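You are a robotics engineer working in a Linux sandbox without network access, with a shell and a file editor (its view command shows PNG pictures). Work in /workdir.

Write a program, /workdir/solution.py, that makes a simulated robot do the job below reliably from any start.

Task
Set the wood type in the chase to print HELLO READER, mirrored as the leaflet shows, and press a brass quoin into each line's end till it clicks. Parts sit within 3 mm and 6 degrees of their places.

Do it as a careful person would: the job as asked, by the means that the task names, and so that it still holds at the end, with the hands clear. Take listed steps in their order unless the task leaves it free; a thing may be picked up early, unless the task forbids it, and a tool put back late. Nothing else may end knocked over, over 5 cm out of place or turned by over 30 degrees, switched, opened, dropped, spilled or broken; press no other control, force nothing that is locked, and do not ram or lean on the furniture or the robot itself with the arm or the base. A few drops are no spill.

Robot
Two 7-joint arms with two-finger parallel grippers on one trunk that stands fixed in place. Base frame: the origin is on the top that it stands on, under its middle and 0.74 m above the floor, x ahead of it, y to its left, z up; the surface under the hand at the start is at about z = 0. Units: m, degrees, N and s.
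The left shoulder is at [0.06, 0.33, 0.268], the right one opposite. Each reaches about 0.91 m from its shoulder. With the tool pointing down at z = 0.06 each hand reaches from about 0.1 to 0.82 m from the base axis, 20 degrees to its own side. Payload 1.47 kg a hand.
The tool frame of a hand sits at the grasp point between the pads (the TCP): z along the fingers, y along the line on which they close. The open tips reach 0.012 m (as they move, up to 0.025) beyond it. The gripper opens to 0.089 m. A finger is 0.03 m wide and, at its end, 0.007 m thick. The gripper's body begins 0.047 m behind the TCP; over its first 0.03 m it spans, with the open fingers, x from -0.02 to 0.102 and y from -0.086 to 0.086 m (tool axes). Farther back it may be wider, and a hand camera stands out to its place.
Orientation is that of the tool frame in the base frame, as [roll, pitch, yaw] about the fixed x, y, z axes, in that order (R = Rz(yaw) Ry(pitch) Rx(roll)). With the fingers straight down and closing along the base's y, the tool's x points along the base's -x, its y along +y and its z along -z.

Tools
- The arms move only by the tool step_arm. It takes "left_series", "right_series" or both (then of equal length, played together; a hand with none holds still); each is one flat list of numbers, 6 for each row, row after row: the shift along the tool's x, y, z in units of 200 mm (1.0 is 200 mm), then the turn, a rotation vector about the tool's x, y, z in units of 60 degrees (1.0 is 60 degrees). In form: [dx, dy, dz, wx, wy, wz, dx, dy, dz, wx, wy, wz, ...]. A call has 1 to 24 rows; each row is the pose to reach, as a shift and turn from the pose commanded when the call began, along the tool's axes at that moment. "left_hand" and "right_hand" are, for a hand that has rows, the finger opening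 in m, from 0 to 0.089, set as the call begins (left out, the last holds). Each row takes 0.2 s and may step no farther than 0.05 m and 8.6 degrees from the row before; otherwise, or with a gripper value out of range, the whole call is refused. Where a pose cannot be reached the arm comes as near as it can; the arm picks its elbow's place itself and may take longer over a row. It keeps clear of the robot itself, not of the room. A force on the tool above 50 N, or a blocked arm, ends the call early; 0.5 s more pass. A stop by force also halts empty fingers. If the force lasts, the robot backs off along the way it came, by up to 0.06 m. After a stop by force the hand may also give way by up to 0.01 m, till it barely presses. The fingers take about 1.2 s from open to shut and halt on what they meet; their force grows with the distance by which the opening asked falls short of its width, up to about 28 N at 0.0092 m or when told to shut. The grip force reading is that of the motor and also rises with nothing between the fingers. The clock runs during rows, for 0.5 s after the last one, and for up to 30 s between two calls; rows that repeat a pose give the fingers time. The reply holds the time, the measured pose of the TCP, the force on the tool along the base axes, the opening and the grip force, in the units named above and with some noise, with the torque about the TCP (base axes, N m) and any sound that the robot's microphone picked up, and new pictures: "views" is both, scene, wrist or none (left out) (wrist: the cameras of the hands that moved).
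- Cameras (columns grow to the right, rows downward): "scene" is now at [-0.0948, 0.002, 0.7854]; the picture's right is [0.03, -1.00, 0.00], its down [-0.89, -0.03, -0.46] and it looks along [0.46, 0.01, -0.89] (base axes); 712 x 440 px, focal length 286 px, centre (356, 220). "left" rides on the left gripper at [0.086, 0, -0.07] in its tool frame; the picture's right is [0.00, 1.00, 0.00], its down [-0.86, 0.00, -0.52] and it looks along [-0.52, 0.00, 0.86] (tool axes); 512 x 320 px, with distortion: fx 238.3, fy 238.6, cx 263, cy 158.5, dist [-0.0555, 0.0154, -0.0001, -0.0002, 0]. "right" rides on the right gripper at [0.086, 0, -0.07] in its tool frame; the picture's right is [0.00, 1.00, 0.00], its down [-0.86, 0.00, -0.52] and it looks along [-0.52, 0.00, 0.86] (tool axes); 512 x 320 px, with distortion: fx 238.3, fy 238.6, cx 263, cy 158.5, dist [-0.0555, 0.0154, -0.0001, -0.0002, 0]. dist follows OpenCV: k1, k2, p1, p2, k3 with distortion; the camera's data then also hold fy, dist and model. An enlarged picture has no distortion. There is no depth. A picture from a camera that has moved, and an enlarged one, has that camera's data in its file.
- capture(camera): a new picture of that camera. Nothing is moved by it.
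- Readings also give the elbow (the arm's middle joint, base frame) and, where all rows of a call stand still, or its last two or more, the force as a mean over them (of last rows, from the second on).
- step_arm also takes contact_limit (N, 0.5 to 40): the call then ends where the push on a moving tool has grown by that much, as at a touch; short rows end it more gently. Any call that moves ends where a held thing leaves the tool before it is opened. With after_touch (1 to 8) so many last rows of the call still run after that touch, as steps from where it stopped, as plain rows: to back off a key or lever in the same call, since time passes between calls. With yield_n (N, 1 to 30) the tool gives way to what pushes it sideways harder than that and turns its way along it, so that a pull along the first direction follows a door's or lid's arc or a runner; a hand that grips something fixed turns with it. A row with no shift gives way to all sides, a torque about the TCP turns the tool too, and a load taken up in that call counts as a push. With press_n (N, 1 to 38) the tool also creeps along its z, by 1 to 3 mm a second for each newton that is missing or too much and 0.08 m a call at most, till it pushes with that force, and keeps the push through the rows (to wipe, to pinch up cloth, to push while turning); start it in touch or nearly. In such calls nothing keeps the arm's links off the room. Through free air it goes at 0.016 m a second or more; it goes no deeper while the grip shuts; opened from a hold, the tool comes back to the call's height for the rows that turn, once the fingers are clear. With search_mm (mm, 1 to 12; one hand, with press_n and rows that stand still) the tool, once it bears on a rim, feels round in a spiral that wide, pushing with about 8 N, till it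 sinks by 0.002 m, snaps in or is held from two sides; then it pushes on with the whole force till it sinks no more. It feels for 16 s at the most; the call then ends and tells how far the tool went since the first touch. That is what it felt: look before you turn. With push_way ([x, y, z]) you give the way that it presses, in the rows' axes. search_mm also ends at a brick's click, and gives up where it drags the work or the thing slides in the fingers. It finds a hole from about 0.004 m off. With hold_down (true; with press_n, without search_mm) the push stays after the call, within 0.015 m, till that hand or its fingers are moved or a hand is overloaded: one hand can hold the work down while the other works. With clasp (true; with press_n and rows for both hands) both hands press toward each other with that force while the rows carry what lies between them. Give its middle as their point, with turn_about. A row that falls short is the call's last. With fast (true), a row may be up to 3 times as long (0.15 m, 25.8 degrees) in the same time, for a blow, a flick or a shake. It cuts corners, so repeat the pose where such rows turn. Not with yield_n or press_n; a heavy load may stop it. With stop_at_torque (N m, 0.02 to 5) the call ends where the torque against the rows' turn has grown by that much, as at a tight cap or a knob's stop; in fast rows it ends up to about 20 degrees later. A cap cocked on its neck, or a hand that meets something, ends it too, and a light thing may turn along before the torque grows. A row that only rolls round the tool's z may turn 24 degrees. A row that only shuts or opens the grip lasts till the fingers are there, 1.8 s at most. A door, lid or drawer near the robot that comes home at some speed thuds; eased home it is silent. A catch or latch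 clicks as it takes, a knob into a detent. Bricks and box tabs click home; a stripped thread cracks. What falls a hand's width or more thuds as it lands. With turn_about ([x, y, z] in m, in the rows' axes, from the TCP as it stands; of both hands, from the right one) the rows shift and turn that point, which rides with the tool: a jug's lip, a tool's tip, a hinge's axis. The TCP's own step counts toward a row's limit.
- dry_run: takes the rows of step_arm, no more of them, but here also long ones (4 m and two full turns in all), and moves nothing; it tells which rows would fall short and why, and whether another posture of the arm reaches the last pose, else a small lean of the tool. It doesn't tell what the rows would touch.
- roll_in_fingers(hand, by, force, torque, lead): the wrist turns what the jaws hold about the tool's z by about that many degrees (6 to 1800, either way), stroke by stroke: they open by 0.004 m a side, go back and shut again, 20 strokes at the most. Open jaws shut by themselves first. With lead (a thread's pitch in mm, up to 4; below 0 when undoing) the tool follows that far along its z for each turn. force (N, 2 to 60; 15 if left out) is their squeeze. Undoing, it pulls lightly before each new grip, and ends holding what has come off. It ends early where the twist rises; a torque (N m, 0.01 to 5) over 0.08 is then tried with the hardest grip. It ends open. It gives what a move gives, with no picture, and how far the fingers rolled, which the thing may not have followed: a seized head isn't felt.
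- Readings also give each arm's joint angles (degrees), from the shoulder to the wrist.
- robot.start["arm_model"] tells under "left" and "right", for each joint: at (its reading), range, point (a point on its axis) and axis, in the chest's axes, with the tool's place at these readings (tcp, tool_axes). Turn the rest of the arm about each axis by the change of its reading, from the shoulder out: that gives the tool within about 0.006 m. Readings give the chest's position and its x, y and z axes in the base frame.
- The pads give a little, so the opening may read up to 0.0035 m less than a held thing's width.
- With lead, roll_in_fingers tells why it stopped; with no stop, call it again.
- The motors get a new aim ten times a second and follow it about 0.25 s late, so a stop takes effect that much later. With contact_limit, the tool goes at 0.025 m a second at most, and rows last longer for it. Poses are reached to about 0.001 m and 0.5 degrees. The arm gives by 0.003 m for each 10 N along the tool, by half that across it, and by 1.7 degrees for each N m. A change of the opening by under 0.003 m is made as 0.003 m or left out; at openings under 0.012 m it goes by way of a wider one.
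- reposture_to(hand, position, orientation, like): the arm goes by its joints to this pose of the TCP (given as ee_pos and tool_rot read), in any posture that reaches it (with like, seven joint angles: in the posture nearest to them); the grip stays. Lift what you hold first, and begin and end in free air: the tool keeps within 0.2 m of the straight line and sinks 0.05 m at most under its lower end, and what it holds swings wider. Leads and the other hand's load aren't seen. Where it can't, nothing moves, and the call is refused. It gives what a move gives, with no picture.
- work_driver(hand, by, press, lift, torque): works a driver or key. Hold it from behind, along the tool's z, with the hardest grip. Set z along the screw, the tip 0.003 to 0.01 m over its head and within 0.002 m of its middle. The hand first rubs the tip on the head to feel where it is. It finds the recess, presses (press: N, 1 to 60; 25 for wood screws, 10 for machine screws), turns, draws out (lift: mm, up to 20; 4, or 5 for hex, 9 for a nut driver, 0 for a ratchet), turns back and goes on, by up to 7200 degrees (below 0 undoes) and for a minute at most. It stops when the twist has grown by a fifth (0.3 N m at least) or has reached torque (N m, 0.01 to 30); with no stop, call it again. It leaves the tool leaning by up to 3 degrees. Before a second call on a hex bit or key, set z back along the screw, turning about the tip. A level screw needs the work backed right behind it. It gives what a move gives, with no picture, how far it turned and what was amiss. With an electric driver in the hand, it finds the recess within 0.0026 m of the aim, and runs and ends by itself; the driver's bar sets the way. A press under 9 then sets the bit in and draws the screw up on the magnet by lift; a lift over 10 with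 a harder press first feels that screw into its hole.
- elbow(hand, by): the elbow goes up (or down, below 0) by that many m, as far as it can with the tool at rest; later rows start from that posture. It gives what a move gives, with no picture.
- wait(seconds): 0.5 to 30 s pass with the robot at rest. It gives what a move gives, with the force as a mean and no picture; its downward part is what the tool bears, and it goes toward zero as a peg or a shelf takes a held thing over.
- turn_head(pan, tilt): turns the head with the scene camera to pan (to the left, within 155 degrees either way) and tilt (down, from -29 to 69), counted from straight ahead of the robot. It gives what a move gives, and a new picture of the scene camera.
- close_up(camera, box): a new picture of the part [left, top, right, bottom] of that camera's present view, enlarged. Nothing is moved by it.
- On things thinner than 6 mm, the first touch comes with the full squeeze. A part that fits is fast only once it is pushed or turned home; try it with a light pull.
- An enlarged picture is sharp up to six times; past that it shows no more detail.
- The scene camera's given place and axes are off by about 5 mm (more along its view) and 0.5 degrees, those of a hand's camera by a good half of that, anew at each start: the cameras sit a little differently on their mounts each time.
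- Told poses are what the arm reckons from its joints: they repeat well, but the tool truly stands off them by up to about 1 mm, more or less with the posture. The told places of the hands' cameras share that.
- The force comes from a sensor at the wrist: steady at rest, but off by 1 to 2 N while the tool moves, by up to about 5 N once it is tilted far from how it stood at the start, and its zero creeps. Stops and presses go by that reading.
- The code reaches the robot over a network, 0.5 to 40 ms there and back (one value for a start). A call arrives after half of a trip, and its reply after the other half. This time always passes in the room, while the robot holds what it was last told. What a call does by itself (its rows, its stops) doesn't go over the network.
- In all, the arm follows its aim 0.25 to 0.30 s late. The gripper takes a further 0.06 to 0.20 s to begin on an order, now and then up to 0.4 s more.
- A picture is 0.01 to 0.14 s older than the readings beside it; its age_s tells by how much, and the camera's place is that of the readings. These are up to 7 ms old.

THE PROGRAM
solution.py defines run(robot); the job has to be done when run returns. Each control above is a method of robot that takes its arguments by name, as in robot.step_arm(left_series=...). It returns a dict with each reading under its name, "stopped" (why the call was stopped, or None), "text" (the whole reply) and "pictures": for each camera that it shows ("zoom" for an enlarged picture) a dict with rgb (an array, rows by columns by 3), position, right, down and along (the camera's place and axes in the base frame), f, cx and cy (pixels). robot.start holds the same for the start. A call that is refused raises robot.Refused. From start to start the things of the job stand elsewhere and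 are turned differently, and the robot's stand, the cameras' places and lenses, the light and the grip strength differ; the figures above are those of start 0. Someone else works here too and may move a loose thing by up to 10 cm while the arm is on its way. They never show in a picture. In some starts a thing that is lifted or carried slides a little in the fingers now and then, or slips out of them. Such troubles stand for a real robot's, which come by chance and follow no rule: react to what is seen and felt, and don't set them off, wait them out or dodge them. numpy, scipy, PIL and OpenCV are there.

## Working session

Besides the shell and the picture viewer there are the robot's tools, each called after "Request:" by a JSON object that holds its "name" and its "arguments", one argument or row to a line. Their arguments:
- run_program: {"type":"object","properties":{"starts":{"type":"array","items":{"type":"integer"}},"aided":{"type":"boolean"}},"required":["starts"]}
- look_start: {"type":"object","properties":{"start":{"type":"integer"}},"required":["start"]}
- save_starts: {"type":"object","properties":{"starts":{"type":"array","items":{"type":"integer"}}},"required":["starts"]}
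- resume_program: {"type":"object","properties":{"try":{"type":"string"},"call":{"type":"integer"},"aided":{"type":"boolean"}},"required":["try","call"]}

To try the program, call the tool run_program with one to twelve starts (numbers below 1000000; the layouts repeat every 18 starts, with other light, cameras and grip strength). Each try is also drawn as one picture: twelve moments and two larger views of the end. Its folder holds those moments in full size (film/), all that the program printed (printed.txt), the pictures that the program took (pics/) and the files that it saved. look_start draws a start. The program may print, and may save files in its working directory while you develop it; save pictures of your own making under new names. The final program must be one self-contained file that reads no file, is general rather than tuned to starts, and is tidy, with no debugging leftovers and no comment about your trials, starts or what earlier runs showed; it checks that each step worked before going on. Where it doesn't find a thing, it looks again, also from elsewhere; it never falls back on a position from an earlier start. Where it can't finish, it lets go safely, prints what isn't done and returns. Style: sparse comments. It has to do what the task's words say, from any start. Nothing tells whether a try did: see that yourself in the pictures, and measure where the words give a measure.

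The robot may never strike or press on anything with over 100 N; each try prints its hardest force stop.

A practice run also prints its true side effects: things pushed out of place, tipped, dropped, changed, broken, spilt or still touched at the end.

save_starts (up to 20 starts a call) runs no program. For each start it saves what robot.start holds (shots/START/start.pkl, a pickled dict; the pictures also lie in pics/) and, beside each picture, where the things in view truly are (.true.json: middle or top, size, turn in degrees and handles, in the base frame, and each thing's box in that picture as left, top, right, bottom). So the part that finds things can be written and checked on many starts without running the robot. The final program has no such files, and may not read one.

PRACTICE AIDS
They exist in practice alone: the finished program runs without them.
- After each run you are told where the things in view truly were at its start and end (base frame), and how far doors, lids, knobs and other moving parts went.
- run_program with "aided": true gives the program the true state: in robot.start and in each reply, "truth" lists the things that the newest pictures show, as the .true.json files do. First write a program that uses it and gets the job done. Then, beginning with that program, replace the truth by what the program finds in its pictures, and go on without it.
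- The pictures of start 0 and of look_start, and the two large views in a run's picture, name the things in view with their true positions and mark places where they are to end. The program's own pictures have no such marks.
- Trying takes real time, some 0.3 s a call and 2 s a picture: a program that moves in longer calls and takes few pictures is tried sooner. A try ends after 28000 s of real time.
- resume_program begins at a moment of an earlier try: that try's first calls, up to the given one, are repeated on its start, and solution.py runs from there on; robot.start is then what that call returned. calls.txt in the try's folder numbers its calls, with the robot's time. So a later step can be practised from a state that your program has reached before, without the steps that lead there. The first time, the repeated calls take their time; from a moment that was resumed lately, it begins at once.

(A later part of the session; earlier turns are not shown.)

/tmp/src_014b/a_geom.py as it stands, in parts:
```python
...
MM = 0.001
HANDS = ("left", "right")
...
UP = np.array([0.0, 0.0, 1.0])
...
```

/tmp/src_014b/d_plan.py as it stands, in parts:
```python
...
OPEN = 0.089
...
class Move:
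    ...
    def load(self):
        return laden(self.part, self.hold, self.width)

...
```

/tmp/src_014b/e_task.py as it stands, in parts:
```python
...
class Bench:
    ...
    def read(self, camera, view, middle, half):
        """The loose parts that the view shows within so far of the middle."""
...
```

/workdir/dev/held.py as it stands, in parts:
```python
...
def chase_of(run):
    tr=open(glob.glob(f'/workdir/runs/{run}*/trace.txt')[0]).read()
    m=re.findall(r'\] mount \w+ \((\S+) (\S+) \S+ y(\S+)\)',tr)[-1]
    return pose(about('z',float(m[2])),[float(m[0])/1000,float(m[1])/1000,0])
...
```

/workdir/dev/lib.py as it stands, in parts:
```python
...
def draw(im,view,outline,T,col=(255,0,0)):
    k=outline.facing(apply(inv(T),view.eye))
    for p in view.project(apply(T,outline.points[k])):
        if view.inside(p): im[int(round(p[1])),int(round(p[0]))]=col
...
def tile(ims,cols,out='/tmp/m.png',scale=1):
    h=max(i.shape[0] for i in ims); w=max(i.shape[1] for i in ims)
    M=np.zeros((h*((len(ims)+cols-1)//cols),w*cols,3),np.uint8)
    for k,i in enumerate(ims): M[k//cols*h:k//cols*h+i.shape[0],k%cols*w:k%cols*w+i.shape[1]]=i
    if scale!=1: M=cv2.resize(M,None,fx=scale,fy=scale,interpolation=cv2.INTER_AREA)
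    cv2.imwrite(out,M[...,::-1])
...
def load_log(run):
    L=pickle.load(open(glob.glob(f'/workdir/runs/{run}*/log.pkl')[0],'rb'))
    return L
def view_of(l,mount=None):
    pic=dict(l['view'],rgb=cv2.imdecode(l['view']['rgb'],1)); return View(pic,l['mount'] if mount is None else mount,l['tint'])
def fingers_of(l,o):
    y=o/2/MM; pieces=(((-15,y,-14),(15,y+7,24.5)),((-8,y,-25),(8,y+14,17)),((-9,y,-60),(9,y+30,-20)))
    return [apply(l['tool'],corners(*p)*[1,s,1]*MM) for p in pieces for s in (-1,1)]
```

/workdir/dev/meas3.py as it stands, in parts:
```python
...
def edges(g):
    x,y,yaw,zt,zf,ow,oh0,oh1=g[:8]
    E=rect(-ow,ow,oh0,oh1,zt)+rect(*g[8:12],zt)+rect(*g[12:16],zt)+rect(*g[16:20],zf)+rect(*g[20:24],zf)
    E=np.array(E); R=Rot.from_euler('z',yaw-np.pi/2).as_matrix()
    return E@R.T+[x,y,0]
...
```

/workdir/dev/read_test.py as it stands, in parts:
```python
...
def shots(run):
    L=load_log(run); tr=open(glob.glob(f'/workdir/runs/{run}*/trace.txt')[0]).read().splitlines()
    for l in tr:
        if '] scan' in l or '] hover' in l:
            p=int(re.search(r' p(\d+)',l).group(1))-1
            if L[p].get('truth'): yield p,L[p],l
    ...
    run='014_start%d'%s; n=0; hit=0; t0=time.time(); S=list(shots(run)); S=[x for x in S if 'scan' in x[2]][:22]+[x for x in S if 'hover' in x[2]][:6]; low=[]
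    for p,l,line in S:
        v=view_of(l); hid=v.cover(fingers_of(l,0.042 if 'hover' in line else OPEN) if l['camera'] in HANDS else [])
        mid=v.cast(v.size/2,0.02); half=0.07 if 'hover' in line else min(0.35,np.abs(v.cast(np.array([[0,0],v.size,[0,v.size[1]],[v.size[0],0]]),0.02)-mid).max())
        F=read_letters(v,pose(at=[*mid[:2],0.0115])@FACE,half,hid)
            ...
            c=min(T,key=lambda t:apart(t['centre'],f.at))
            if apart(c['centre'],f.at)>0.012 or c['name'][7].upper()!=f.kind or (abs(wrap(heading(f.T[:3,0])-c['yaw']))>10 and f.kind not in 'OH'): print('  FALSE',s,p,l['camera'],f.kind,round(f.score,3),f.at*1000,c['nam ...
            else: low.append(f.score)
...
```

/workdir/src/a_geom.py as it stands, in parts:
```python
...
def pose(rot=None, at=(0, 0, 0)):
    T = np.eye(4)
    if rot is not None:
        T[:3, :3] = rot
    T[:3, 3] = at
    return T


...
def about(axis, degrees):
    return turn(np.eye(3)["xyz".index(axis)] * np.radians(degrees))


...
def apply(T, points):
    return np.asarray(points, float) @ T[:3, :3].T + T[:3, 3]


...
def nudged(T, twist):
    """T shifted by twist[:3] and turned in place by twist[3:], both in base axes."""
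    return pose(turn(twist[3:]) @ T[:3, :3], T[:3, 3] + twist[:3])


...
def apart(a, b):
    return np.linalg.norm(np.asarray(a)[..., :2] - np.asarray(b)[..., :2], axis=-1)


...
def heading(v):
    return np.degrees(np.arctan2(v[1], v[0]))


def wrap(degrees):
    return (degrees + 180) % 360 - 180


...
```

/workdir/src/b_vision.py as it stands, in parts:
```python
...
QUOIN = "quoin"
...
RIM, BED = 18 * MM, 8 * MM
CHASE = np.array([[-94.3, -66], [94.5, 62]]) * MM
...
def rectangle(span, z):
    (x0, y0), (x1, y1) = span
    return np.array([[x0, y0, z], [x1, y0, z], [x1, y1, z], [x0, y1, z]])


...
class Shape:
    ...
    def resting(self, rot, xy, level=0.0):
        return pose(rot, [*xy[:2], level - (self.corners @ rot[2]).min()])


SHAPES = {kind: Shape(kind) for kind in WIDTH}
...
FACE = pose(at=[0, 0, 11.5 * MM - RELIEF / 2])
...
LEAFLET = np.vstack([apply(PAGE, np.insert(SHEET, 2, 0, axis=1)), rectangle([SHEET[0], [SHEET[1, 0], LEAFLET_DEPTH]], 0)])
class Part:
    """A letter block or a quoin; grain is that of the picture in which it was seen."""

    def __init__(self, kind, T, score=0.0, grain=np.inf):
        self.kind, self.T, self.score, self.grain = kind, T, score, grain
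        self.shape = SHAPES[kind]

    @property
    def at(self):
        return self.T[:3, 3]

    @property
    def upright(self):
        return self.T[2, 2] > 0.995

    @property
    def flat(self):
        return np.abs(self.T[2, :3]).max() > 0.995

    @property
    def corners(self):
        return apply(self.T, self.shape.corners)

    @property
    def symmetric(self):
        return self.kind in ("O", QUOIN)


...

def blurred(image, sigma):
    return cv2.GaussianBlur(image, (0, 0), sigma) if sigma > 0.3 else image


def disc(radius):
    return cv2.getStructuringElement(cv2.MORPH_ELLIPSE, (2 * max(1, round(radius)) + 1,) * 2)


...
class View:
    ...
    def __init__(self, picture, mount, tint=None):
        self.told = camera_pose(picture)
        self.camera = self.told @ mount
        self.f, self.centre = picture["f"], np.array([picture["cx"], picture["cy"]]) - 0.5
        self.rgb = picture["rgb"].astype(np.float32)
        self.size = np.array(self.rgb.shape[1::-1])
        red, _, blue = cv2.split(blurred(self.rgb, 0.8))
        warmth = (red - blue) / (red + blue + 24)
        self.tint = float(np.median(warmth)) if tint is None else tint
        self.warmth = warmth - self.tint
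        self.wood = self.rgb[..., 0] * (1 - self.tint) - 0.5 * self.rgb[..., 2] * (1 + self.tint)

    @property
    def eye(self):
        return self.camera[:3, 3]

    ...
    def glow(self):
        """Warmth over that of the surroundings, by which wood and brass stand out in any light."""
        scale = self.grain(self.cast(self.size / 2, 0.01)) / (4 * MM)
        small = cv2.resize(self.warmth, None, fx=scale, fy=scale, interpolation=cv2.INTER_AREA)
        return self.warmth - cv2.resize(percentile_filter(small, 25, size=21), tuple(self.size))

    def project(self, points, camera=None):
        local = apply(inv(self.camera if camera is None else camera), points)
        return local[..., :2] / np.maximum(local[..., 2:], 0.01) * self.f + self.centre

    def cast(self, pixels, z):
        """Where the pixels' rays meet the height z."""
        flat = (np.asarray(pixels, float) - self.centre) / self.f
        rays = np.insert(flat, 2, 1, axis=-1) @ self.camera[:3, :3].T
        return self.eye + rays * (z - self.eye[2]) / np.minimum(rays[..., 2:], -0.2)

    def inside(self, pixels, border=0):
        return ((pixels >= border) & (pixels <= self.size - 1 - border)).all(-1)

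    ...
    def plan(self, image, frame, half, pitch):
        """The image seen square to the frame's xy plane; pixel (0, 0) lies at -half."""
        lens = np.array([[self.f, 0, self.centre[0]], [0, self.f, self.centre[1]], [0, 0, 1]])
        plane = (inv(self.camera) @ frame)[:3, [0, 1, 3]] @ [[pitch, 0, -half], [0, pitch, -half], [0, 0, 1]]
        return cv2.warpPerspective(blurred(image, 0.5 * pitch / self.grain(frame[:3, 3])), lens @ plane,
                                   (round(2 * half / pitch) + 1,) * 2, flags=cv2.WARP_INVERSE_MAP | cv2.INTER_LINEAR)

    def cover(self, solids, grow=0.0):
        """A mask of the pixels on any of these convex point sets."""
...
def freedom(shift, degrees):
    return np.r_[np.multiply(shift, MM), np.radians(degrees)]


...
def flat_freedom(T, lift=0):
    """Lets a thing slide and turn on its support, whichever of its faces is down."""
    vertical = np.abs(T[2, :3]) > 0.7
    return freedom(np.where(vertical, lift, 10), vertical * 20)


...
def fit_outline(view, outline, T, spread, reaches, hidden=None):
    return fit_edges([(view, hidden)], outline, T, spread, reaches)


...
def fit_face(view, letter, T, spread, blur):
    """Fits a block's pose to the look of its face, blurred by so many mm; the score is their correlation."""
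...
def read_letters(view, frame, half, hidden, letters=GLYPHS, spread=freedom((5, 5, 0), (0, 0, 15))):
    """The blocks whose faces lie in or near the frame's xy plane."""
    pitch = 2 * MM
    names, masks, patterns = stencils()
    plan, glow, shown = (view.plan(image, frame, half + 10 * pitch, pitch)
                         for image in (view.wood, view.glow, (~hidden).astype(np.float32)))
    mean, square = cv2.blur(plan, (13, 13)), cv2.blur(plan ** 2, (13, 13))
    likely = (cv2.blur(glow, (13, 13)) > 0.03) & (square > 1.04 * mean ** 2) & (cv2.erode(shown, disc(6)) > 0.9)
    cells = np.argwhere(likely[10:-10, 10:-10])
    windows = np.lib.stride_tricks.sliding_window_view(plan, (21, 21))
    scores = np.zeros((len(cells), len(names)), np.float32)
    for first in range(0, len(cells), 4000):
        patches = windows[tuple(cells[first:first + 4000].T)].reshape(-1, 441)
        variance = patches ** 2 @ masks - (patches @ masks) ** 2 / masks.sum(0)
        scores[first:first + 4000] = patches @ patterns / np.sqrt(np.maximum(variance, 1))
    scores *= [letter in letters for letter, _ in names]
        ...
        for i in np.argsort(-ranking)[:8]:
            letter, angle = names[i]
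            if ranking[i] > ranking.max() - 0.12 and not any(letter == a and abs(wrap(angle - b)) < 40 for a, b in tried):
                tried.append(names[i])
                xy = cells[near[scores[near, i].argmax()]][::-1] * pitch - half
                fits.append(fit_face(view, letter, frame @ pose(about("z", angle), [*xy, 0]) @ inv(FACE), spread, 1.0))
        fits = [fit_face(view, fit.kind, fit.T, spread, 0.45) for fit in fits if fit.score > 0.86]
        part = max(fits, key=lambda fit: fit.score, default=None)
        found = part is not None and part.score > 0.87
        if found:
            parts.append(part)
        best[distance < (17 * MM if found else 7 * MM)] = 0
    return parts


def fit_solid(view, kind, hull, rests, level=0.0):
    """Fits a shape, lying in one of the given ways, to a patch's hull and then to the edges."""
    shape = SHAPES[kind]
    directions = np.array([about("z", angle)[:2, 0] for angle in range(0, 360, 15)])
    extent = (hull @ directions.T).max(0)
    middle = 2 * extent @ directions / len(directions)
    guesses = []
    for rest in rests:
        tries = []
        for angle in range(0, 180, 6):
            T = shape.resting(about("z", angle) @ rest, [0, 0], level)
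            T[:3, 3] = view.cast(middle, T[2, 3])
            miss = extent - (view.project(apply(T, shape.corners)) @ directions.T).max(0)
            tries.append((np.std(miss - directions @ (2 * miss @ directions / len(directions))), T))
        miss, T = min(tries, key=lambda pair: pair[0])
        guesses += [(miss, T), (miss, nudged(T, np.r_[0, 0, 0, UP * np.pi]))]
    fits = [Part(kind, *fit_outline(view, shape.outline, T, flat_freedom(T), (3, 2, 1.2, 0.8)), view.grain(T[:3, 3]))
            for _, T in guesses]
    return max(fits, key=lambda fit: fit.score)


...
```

```bash
cd /workdir/dev && sed -i "s/if apart(c\['centre'\],f.at)>0.012 or/if f.kind in 'FBP' and apart(c['centre'],f.at)>0.025: continue\n            if apart(c['centre'],f.at)>0.02 or/" read_test.py && python - <<'E'
from held import *
L=load_log('014_start114')
tile([view_of(L[i]).rgb.astype(np.uint8) for i in (13,17,18,24)],2,scale=1.1)
E
```

```text
(no output)
```

View /tmp/m.png

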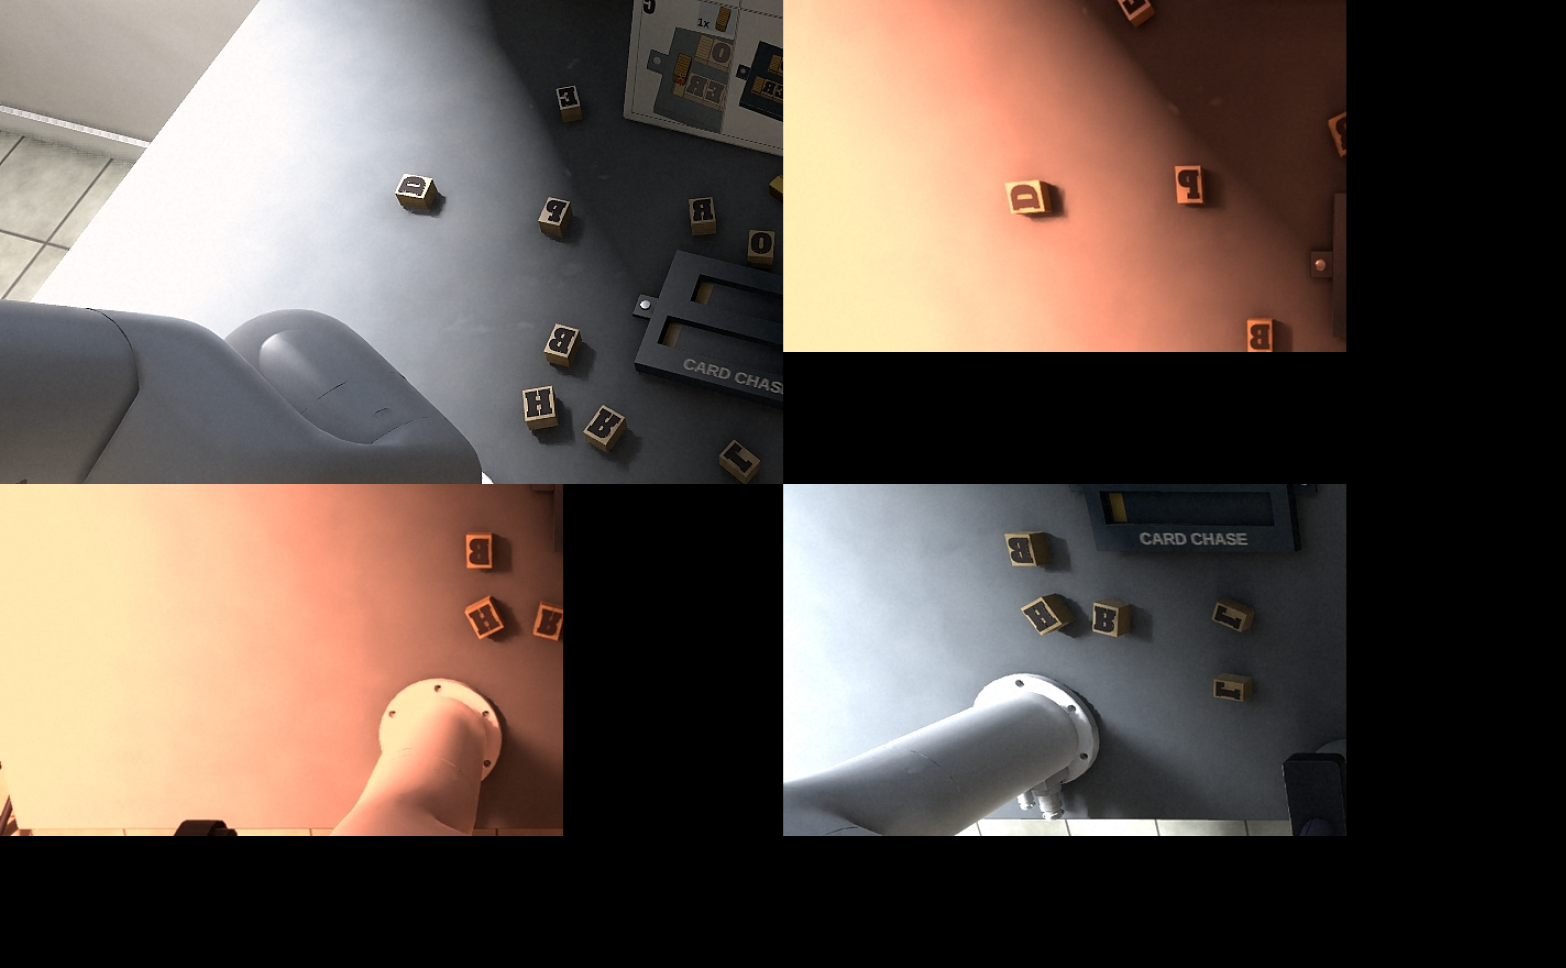

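```bash
cd /workdir && python - <<'E'
p='src/b_vision.py'; s=open(p).read()
def rep(a,b):
    global s
    assert s.count(a)==1,(s.count(a),a)
    s=s.replace(a,b)
rep('''    plan, glow, shown = (view.plan(image, frame, half + 10 * pitch, pitch)
                         for image in (view.wood, view.glow, (~hidden).astype(np.float32)))
''','''    plan, shown = (view.plan(image, frame, half + 10 * pitch, pitch) for image in (view.wood, np.float32(~hidden)))
''')
rep("likely = (cv2.blur(glow, (13, 13)) > 0.03) & ","likely = ")
rep("found = part is not None and part.score > 0.87","found = part is not None and part.score > 0.885 and view.inside(view.project(part.face), -1).all()")
rep('''    @property
    def symmetric(self):''','''    @property
    def face(self):
        return apply(self.T, self.shape.corners[self.shape.corners[:, 2] > 0])

    @property
    def symmetric(self):''')
open(p,'w').write(s)
E
cd dev; python - <<'E'
s=open('read_test.py').read()
s=s.replace("        mid=v.cast","        hid|=v.cover([apply(leaf,LEAFLET)])\n        mid=v.cast")
s=s.replace("    for p,l,line in S:","    m=re.findall(r'\\] leaflet \\((\\S+) (\\S+) \\S+ y(\\S+)\\)',open(glob.glob(f'/workdir/runs/{run}*/trace.txt')[0]).read())[-1]; leaf=chase_of(run)@pose(about('z',float(m[2])),[float(m[0])/1000,float(m[1])/1000,0])\n    for p,l,line in S:")
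s=s.replace("if f.kind in 'FBP' and apart(c['centre'],f.at)>0.025: continue","if f.kind in 'FBP' and apart(c['centre'],f.at)>0.025 and f.score>0.9 and abs(wrap(heading(f.T[:3,0])-heading(leaf[:3,0])))<10: low.append(f.score); continue")
open('read_test.py','w').write(s)
E
(OMP_NUM_THREADS=1 python read_test.py 109 110 111 112 113 114 > /tmp/r1.txt 2>&1 &); OMP_NUM_THREADS=1 python read_test.py 115 116 117 118 119 120 > /tmp/r2.txt 2>&1; sleep 20; cat /tmp/r1.txt /tmp/r2.txt | cut -c1-130 | head -60
```

```text
109 42 42 0.3s/pic [0.95 0.95 0.96 0.96 0.96]
110 46 46 0.2s/pic [0.91 0.92 0.93 0.94 0.94]
111 53 53 0.2s/pic [0.93 0.94 0.94 0.94 0.95]
  FALSE 112 37 right L 0.984 [341.48  -1.24  11.5 ] letter e block [0.344, -0.007, 0.02] -90.0 -91 1.08
  miss 112 37 right letter r block [0.232, 0.001, 0.012]
112 50 51 0.3s/pic [0.93 0.94 0.94 0.94 0.94]
113 46 46 0.2s/pic [0.91 0.91 0.93 0.93 0.93]
  miss 114 17 left letter d block [0.377, 0.492, 0.012]
  FALSE 114 20 left B 0.917 [185.56 218.05  11.5 ] letter r block [0.185, 0.219, 0.012] 75.0 76 1.06
  miss 114 24 right letter h block [0.189, 0.282, 0.012]
  miss 114 24 right letter l block [0.112, 0.109, 0.012]
  miss 114 24 right letter r block [0.185, 0.219, 0.012]
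  miss 114 26 right letter l block [0.112, 0.109, 0.012]
  miss 114 27 left letter h block [0.189, 0.282, 0.012]
  miss 114 27 left letter b block [0.253, 0.285, 0.012]
  miss 114 30 left letter h block [0.189, 0.282, 0.012]
  miss 114 32 left letter o block [0.408, 0.137, 0.012]
  miss 114 34 left letter p block [0.387, 0.345, 0.012]
114 57 67 0.2s/pic [0.9 0.9 0.9 0.9 0.9]
  miss 115 12 scene letter r block [0.152, 0.331, 0.012]
  miss 115 40 right letter f block [0.253, -0.265, 0.012]
  miss 115 42 scene letter r block [0.152, 0.331, 0.012]
115 59 62 0.3s/pic [0.92 0.94 0.94 0.94 0.95]
116 51 51 0.2s/pic [0.94 0.95 0.95 0.95 0.95]
  miss 117 65 right letter f block [0.253, -0.265, 0.012]
117 41 42 0.2s/pic [0.94 0.94 0.94 0.95 0.95]
118 39 39 0.2s/pic [0.92 0.93 0.94 0.94 0.94]
  miss 119 15 scene letter a block [0.201, -0.342, 0.012]
  miss 119 29 left letter d block [0.188, 0.042, 0.012]
  miss 119 29 left letter e block [0.194, -0.211, 0.012]
  miss 119 29 left letter p block [0.171, 0.093, 0.012]
  miss 119 33 left letter r block [0.086, -0.13, 0.012]
  miss 119 33 left letter b block [0.119, -0.044, 0.012]
  miss 119 95 left letter p block [0.171, 0.093, 0.012]
  miss 119 96 left letter p block [0.171, 0.093, 0.012]
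119 68 76 0.2s/pic [0.95 0.95 0.95 0.95 0.95]
  miss 120 14 scene letter o block [0.104, -0.004, 0.012]
120 46 47 0.2s/pic [0.93 0.94 0.94 0.95 0.95]
```

```bash
cd /workdir/dev && cat > chan.py <<'E'
from read_test import *
CH={'now':lambda r,g,b,t:r*(1-t)-0.5*b*(1+t),'rg':lambda r,g,b,t:r*(1-t)+g-b*(1+t),'rg.6':lambda r,g,b,t:r*(1-t)+g-0.6*b*(1+t),'lum':lambda r,g,b,t:r+g,'r2g':lambda r,g,b,t:r*(1-t)+2*g-1.2*b*(1+t)}
CONF=dict(R='BP',E='FBL',L='EF',O='D',D='OB',H='RB',A='R',B='RE',P='FR',F='PE')
res={k:[] for k in CH}; sp=freedom((5,5,0),(0,0,15))
for s in map(int,sys.argv[1:]):
    S=list(shots('014_start%d'%s)); S=[x for x in S if 'scan' in x[2]][:16]+[x for x in S if 'hover' in x[2]][:8]
    for p,l,line in S:
        v=view_of(l)
        for t in l['truth']:
            if 'block' not in t['name'] or t['tilt'] or t['centre'][2]>0.013: continue
            k=t['name'][7].upper(); P=Part(k,pose(about('z',t['yaw']),[*t['centre'][:2],0.0115]))
            if not v.inside(v.project(P.face),3).all(): continue
            row={}
            for name,f in CH.items():
                v.wood=f(*cv2.split(v.rgb),v.tint)
                a=fit_face(v,k,fit_face(v,k,fit_face(v,k,P.T,sp,2.0).T,sp,1.0).T,sp,0.45)
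                row[name]=(a.score,a.score-max(fit_face(v,w,a.T,sp,0.45).score for w in CONF[k]))
            if max(r[0] for r in row.values())>0.85:
                for name in CH: res[name].append(row[name])
for name,r in res.items():
    r=np.array(r); print(name,len(r),'score',np.percentile(r[:,0],[0,1,3,10,50]).round(3).tolist(),'margin',np.percentile(r[:,1],[0,1,3,10,50]).round(3).tolist())
E
(OMP_NUM_THREADS=1 python chan.py 109 110 111 112 113 115 > /tmp/r1.txt 2>&1 &); OMP_NUM_THREADS=1 python chan.py 114; OMP_NUM_THREADS=1 python chan.py 116 117 118 119 120; sleep 5; cat /tmp/r1.txt
```

```text
now 49 score [0.304, 0.521, 0.767, 0.894, 0.961] margin [-0.013, -0.01, -0.006, 0.021, 0.18]
rg 49 score [0.876, 0.883, 0.906, 0.935, 0.969] margin [0.0, 0.005, 0.019, 0.055, 0.177]
rg.6 49 score [0.878, 0.885, 0.905, 0.938, 0.97] margin [0.007, 0.011, 0.023, 0.058, 0.174]
lum 49 score [0.379, 0.39, 0.612, 0.931, 0.964] margin [-0.046, -0.042, -0.016, 0.041, 0.159]
r2g 49 score [0.877, 0.885, 0.907, 0.939, 0.97] margin [0.006, 0.01, 0.022, 0.057, 0.174]
now 236 score [0.924, 0.934, 0.939, 0.95, 0.969] margin [0.011, 0.014, 0.021, 0.035, 0.129]
rg 236 score [0.93, 0.935, 0.943, 0.95, 0.97] margin [0.01, 0.015, 0.022, 0.036, 0.129]
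rg.6 236 score [0.934, 0.935, 0.937, 0.95, 0.97] margin [0.01, 0.016, 0.023, 0.039, 0.131]
lum 236 score [0.921, 0.927, 0.933, 0.948, 0.968] margin [0.009, 0.017, 0.024, 0.042, 0.13]
r2g 236 score [0.934, 0.935, 0.94, 0.95, 0.971] margin [0.009, 0.016, 0.023, 0.038, 0.13]
now 291 score [0.896, 0.917, 0.935, 0.944, 0.971] margin [0.009, 0.013, 0.019, 0.032, 0.139]
rg 291 score [0.898, 0.925, 0.936, 0.947, 0.972] margin [0.011, 0.016, 0.021, 0.035, 0.138]
rg.6 291 score [0.895, 0.923, 0.935, 0.948, 0.971] margin [0.013, 0.018, 0.024, 0.038, 0.136]
lum 291 score [0.89, 0.911, 0.934, 0.947, 0.97] margin [0.015, 0.02, 0.026, 0.04, 0.135]
r2g 291 score [0.898, 0.926, 0.936, 0.949, 0.972] margin [0.013, 0.017, 0.023, 0.038, 0.137]
```

```bash
cd /workdir && python - <<'E'
p='src/b_vision.py'; s=open(p).read()
def rep(a,b):
    global s
    assert s.count(a)==1,(s.count(a),a)
    s=s.replace(a,b)
rep("        self.wood = self.rgb[..., 0] * (1 - self.tint) - 0.5 * self.rgb[..., 2] * (1 + self.tint)\n",
    "        self.wood = self.rgb @ np.float32([1 - self.tint, 1, -0.6 * (1 + self.tint)])\n")
rep(s[s.index('def fit_solid('):],'''def find_patches(view, hidden, glow):
    """The mask and the hull of each patch of wood or brass that could be a part."""
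    grain = view.grain(view.cast(view.size / 2, 0.01))
    darkest = view.rgb.min(2)
    glint = (darkest > 190) & (cv2.morphologyEx(darkest, cv2.MORPH_TOPHAT, np.ones((int(0.025 / grain),) * 2)) > 50)
    warm = (((view.glow > glow) | glint) & ~hidden).view(np.uint8)
    warm = cv2.morphologyEx(cv2.morphologyEx(warm, cv2.MORPH_CLOSE, disc(0.7 * MM / grain)), cv2.MORPH_OPEN, disc(1))
    count, labels, stats, centres = cv2.connectedComponentsWithStats(warm)
    for i in range(1, count):
        if 150 < stats[i, cv2.CC_STAT_AREA] * (view.grain(view.cast(centres[i], 0.01)) / MM) ** 2 < 1800:
            mask = labels == i
            if np.percentile(view.glow[mask], 80) > 1.5 * glow:
                yield mask, cv2.convexHull(np.argwhere(mask)[:, ::-1].astype(np.int32))[:, 0]


def extents(pixels):
    """How far the pixels reach in each direction of the compass."""
    return (pixels @ COMPASS.T).max(-2)


def centre_of(hull):
    return 2 * extents(hull) @ COMPASS / len(COMPASS)


def fit_quoin(view, hull):
    """Fits a quoin on the table to a patch's hull and then to the edges."""
    shape, fits = SHAPES[QUOIN], []
    for rest in (about("y", 90), np.eye(3), about("x", 90), about("y", 180)):
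        tries = []
        for angle in range(0, 180, 6):
            T = shape.resting(about("z", angle) @ rest, [0, 0])
            T[:3, 3] = view.cast(centre_of(hull), T[2, 3])
            pixels = view.project(apply(T, shape.corners))
            tries.append((np.std(extents(hull - centre_of(hull)) - extents(pixels - centre_of(pixels))), T))
        T = min(tries, key=lambda pair: pair[0])[1]
        fits += [fit_outline(view, shape.outline, guess, flat_freedom(guess), (3, 2, 1.2, 0.8))
                 for guess in (T, nudged(T, np.r_[0, 0, 0, UP * np.pi]))]
    T, share = max(fits, key=lambda fit: fit[1])
    return Part(QUOIN, T, share, view.grain(T[:3, 3]))


def read_quoins(view, hidden):
    parts = []
    for mask, hull in find_patches(view, hidden, 0.22):
        red, green, blue = view.rgb[mask].mean(0)
        if green - blue > 0.4 * (red - blue) and view.inside(hull, 2).all():
            parts.append(fit_quoin(view, hull))
    return [part for part in parts if part.score > 0.4]
''')
rep('''def blurred(image, sigma):''','''COMPASS = np.array([about("z", angle)[:2, 0] for angle in range(0, 360, 15)])


def blurred(image, sigma):''')
open(p,'w').write(s)
E
cd dev; cat > quoin_test.py <<'E'
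from read_test import *
for s in map(int,sys.argv[1:]):
    run='014_start%d'%s; S=list(shots(run)); ch=chase_of(run); n=hit=0; sc=[]
    m=re.findall(r'\] leaflet \((\S+) (\S+) \S+ y(\S+)\)',open(glob.glob(f'/workdir/runs/{run}*/trace.txt')[0]).read())[-1]; leaf=ch@pose(about('z',float(m[2])),[float(m[0])/1000,float(m[1])/1000,0])
    S=[x for x in S if 'scan' in x[2]][:20]+[x for x in S if 'hover' in x[2]][:3]+[x for x in S if 'hover' in x[2] and ' q0' in x[2]][:6]
    for p,l,line in S:
        v=view_of(l); hid=v.cover(fingers_of(l,0.042 if 'hover' in line else OPEN) if l['camera'] in HANDS else [])|v.cover([apply(leaf,LEAFLET)])
        mid=v.cast(v.size/2,0.02); F=read_letters(v,pose(at=[*mid[:2],0.0115])@FACE,0.07 if 'hover' in line else 0.3,hid)
        hid|=v.cover([f.corners for f in F],MM)|v.cover([apply(ch,rectangle(CHASE,z)) for z in (RIM,0.031)])
        Q=read_quoins(v,hid); T=[t for t in l['truth'] if 'quoin' in t['name']]
        for q in Q:
            if not any(apart(q.at,t['centre'])<0.02 for t in T): print('  FALSE',s,p,l['camera'],round(q.score,2),q.at*1000)
            else:
                t=min(T,key=lambda t:apart(q.at,t['centre'])); sc.append(q.score); tilt=np.degrees(np.arccos(q.T[2,2]))
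                if abs(tilt-t['tilt'])>20: print('  rest',s,p,l['camera'],round(q.score,2),round(tilt),t['tilt'],round(q.grain*1000,2))
        for t in T:
            if t['centre'][2]<0.013 and v.inside(v.project(np.array(t['centre'])+corners((-.02,-.02,0),(.02,.02,.01)))).all():
                n+=1; ok=any(apart(f.at,t['centre'])<0.02 for f in Q); hit+=ok
                if not ok: print('  miss',s,p,l['camera'],t['centre'],line.split()[3])
    print(s,hit,n,np.sort(sc)[:4],flush=True)
E
(OMP_NUM_THREADS=1 python quoin_test.py 109 110 111 112 113 114 > /tmp/r1.txt 2>&1 &); OMP_NUM_THREADS=1 python quoin_test.py 115 116 117 118 119 120 > /tmp/r2.txt 2>&1; sleep 15; cat /tmp/r1.txt /tmp/r2.txt | cut -c1-130 | head -70
```

```text
  rest 109 45 right 0.62 90 0 0.3
109 11 11 [0.62 0.65 0.75 0.76]
110 9 9 [0.56 0.58 0.79 0.84]
111 4 4 [0.8  0.82 0.87 0.93]
112 13 13 [0.59 0.66 0.68 0.74]
113 6 6 [0.54 0.63 0.8  0.81]
  FALSE 114 13 scene 0.66 [399.11 133.59   8.  ]
  miss 114 19 left [0.404, -0.05, 0.008] scan
  miss 114 19 left [0.486, 0.132, 0.008] scan
  miss 114 21 left [0.404, -0.05, 0.008] scan
114 6 9 [0.78 0.85 0.9  0.9 ]
115 7 7 [0.74 0.78 0.8  0.83]
116 10 10 [0.72 0.75 0.76 0.82]
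117 13 13 [0.72 0.73 0.74 0.75]
118 13 13 [0.62 0.63 0.66 0.68]
  FALSE 119 14 scene 0.43 [ 794.11 -447.85    9.7 ]
119 8 8 [0.75 0.75 0.76 0.82]
  FALSE 120 15 scene 0.43 [  306.65 -1078.76     9.7 ]
  FALSE 120 26 right 0.5 [ 414.08 -854.44   15.  ]
  rest 120 54 left 0.55 90 0 0.32
120 14 14 [0.55 0.62 0.63 0.71]
```

```bash
cd /workdir/dev && python - <<'E'
from read_test import *
ims=[]
for s,p in ((109,45),(120,54),(112,42),(118,67)):
    L=load_log('014_start%d'%s)
    if s==118: p=[x[0] for x in shots('014_start118') if 'hover q' in x[2]][1]
    l=L[p]; v=view_of(l); hid=v.cover(fingers_of(l,0.042))
    t=min((t for t in l['truth'] if 'quoin' in t['name']),key=lambda t:apart(t['centre'],l['tool'][:3,3])); print(t)
    im=v.rgb.astype(np.uint8).copy(); im2=im.copy()
    for m,h in find_patches(v,hid,0.22):
        cv2.polylines(im,[h],True,(0,255,0)); q=fit_quoin(v,h); draw(im2,v,q.shape.outline,q.T,(255,0,0))
    T=SHAPES[QUOIN].resting(about('z',t['yaw']),t['centre']); T,sh=fit_outline(v,SHAPES[QUOIN].outline,T,flat_freedom(T),(3,2,1.2,0.8)); print(sh,q.score); draw(im2,v,q.shape.outline,T,(0,255,255))
    c=v.project(T[:3,3]).astype(int)
    for x in (im,im2): ims.append(cv2.resize(cv2.getRectSubPix(x,(170,170),tuple(map(float,c))),None,fx=2.2,fy=2.2))
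tile(ims,4)
E
```

```text
{'name': 'brass quoin', 'centre': [0.198, 0.047, 0.01], 'size': [0.016, 0.03, 0.02], 'yaw': -85.0, 'tilt': 0, 'foot_top_z': [0.0, 0.02]}
0.5591823850226078 0.6216859121646015
{'name': 'brass quoin', 'centre': [0.319, -0.098, 0.01], 'size': [0.016, 0.03, 0.02], 'yaw': 100.0, 'tilt': 0, 'foot_top_z': [0.0, 0.02]}
0.515492975258024 0.5517363148472127
{'name': 'brass quoin', 'centre': [0.197, 0.085, 0.01], 'size': [0.016, 0.03, 0.02], 'yaw': 38.0, 'tilt': 0, 'foot_top_z': [0.0, 0.02]}
0.5841203685309362 0.5873346173581931
{'name': 'brass quoin', 'centre': [0.2, -0.042, 0.01], 'size': [0.016, 0.03, 0.02], 'yaw': -51.0, 'tilt': 0, 'foot_top_z': [0.0, 0.02]}
0.6669078085585847 0.6647348628456536
```

View /tmp/m.png

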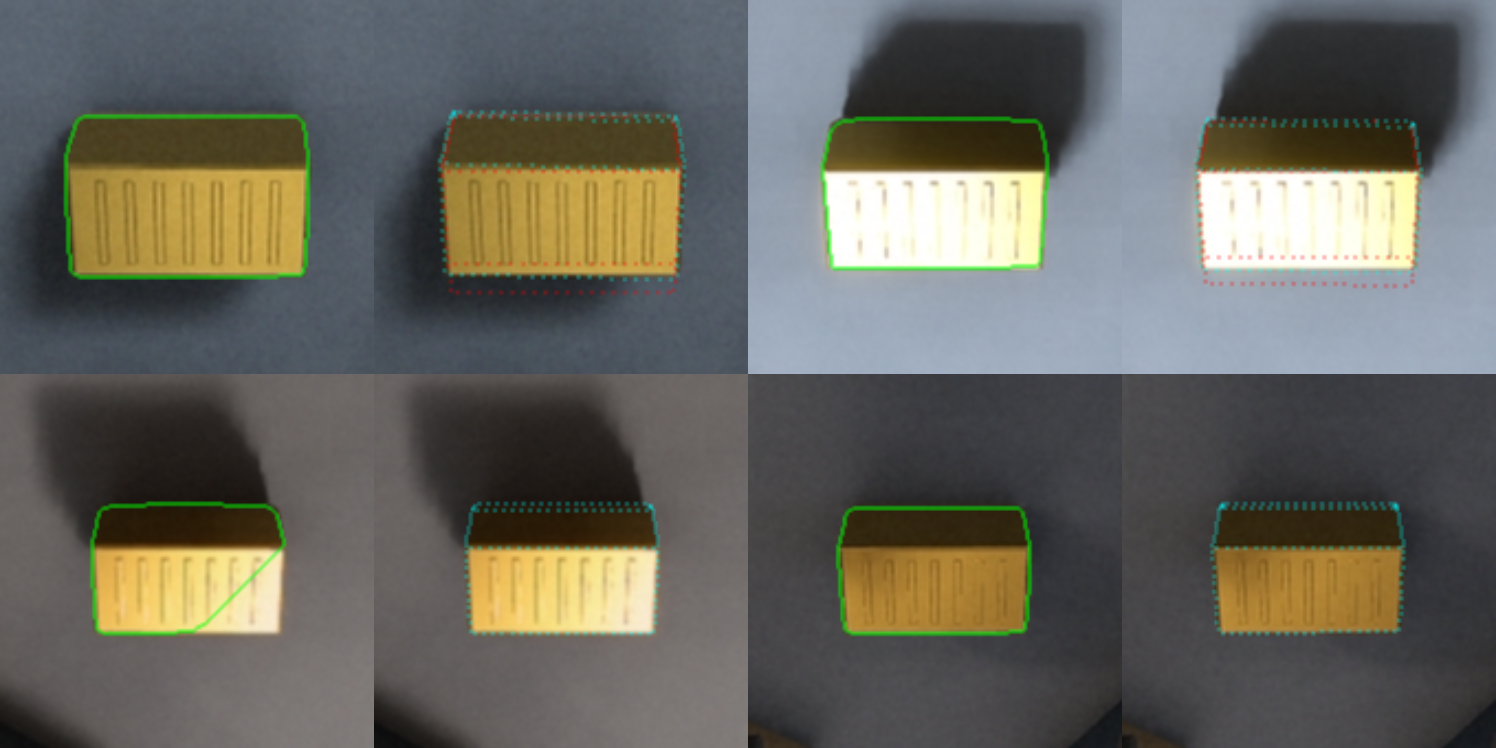

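```bash
cd /workdir/dev && cat > q2.py <<'E'
from read_test import *
import os
D=[]
for s in range(109,121):
    run='014_start%d'%s; ch=chase_of(run)
    S=list(shots(run)); S=[x for x in S if 'scan' in x[2] and ' q0' in x[2]][:8]+[x for x in S if 'hover' in x[2] and ' q0' in x[2]][:8]
    for p,l,line in S:
        v=view_of(l); hid=v.cover(fingers_of(l,0.042 if 'hover' in line else OPEN) if l['camera'] in HANDS else [])
        for m,hull in find_patches(v,hid,0.22):
            at=v.cast(centre_of(hull),0.008); T=[t for t in l['truth'] if 'quoin' in t['name'] and apart(t['centre'],at)<0.012 and t['centre'][2]<0.013]
            if not T or not v.inside(hull,2).all(): continue
            t=T[0]; shape=SHAPES[QUOIN]; fits=[]
            for rest in (about("y", 90), np.eye(3), about("x", 90), about("y", 180)):
                tries = []
                for angle in range(0, 180, 6):
                    T = shape.resting(about("z", angle) @ rest, [0, 0]); T[:3, 3] = v.cast(centre_of(hull), T[2, 3]); pixels = v.project(apply(T, shape.corners))
                    tries.append((np.std(extents(hull - centre_of(hull)) - extents(pixels - centre_of(pixels))), T))
                T = min(tries, key=lambda pair: pair[0])[1]
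                for g in (T, nudged(T, np.r_[0, 0, 0, UP * np.pi])):
                    F,sh=fit_outline(v, shape.outline, g, flat_freedom(g), (3, 2, 1.2, 0.8))
                    miss=(extents(hull)-extents(v.project(apply(F,shape.corners))))*v.grain(F[:3,3])/MM
                    tilt=np.degrees(np.arccos(F[2,2])); ok=abs(tilt-t['tilt'])<20 and (t['tilt']==0 or abs(F[2,0])>0.9 and abs(wrap(heading(-F[:3,2])-t['yaw']))<20)
                    fits.append((ok,sh,miss,round(tilt),round(heading(-F[:3,2]))))
            D.append((s,p,'hover' in line,t,fits))
pickle.dump(D,open('/tmp/q2.pkl','wb'))
E
python q2.py; python - <<'E'
import pickle,numpy as np
D=pickle.load(open('/tmp/q2.pkl','rb'))
for s,p,h,t,f in D:
    if h and t['tilt']: b=max(f,key=lambda x:x[1]); print((s,p,t['yaw'],b[3],b[4],b[0]),end=' ')
print()
for k in (0,0.1,0.2,0.3,0.5):
  for mode in ('abs','centred'):
    out=[]
    for hov,tilt in ((1,0),(1,90),(0,90)):
        M=[]
        for s,p,h,t,f in D:
            if h!=hov or t['tilt']!=tilt: continue
            sc=[x[1]-k*np.minimum(np.abs(x[2]-(np.median(x[2]) if mode=='centred' else 0)),2.5).mean() for x in f]
            if not any(x[0] for x in f): continue
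            M.append(max(a for a,x in zip(sc,f) if x[0])-max(a for a,x in zip(sc,f) if not x[0]))
        out.append((len(M),np.sort(M)[:4].round(2).tolist()))
    print(k,mode,out)
E
```

```text
(109, 30, -85.0, 90, -84, np.True_) (109, 30, 155.0, 90, 155, np.True_) (109, 42, -85.0, 90, -84, np.True_) (109, 43, 155.0, 90, 156, np.True_) (109, 58, -115.0, 90, -115, np.True_) (109, 70, -115.0, 90, -115, np.True_) (112, 41, 126.0, 90, 125, np.True_) (112, 67, -92.0, 90, -92, np.True_) (112, 70, -89.0, 90, -89, np.True_) (114, 69, 79.0, 90, 79, np.True_) (115, 81, 145.0, 90, 145, np.True_) (116, 51, -19.0, 90, -19, np.True_) (116, 66, -44.0, 90, -43, np.True_) (117, 38, 166.0, 90, 167, np.True_) (117, 62, -4.0, 90, -3, np.True_) (117, 66, -53.0, 90, -53, np.True_) (118, 55, 69.0, 90, 69, np.True_) (118, 59, -16.0, 90, -16, np.True_) (118, 93, -16.0, 90, -15, np.True_) (120, 49, -110.0, 90, -110, np.True_) (120, 53, 99.0, 90, 99, np.True_) (120, 55, -85.0, 90, -85, np.True_) 
0 abs [(18, [-0.09, -0.04, 0.04, 0.05]), (22, [0.11, 0.12, 0.13, 0.18]), (88, [-0.02, -0.02, 0.0, 0.0])]
0 centred [(18, [-0.09, -0.04, 0.04, 0.05]), (22, [0.11, 0.12, 0.13, 0.18]), (88, [-0.02, -0.02, 0.0, 0.0])]
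0.1 abs [(18, [-0.05, 0.0, 0.05, 0.1]), (22, [0.13, 0.16, 0.17, 0.21]), (88, [-0.02, -0.01, 0.01, 0.01])]
0.1 centred [(18, [-0.04, 0.01, 0.05, 0.11]), (22, [0.14, 0.14, 0.19, 0.19]), (88, [-0.03, -0.02, -0.0, 0.0])]
0.2 abs [(18, [-0.0, 0.04, 0.04, 0.11]), (22, [0.15, 0.19, 0.22, 0.23]), (88, [-0.03, -0.02, 0.0, 0.01])]
0.2 centred [(18, [0.02, 0.06, 0.06, 0.12]), (22, [0.14, 0.17, 0.19, 0.25]), (88, [-0.04, -0.03, -0.01, -0.01])]
0.3 abs [(18, [0.04, 0.04, 0.08, 0.11]), (22, [0.17, 0.22, 0.24, 0.26]), (88, [-0.07, -0.05, -0.01, 0.01])]
0.3 centred [(18, [0.07, 0.07, 0.12, 0.12]), (22, [0.15, 0.19, 0.2, 0.26]), (88, [-0.08, -0.06, -0.04, -0.02])]
0.5 abs [(18, [0.04, 0.11, 0.12, 0.14]), (22, [0.2, 0.25, 0.28, 0.28]), (88, [-0.15, -0.14, -0.05, -0.05])]
0.5 centred [(18, [0.08, 0.12, 0.15, 0.17]), (22, [0.16, 0.19, 0.26, 0.26]), (88, [-0.18, -0.16, -0.05, -0.03])]
```

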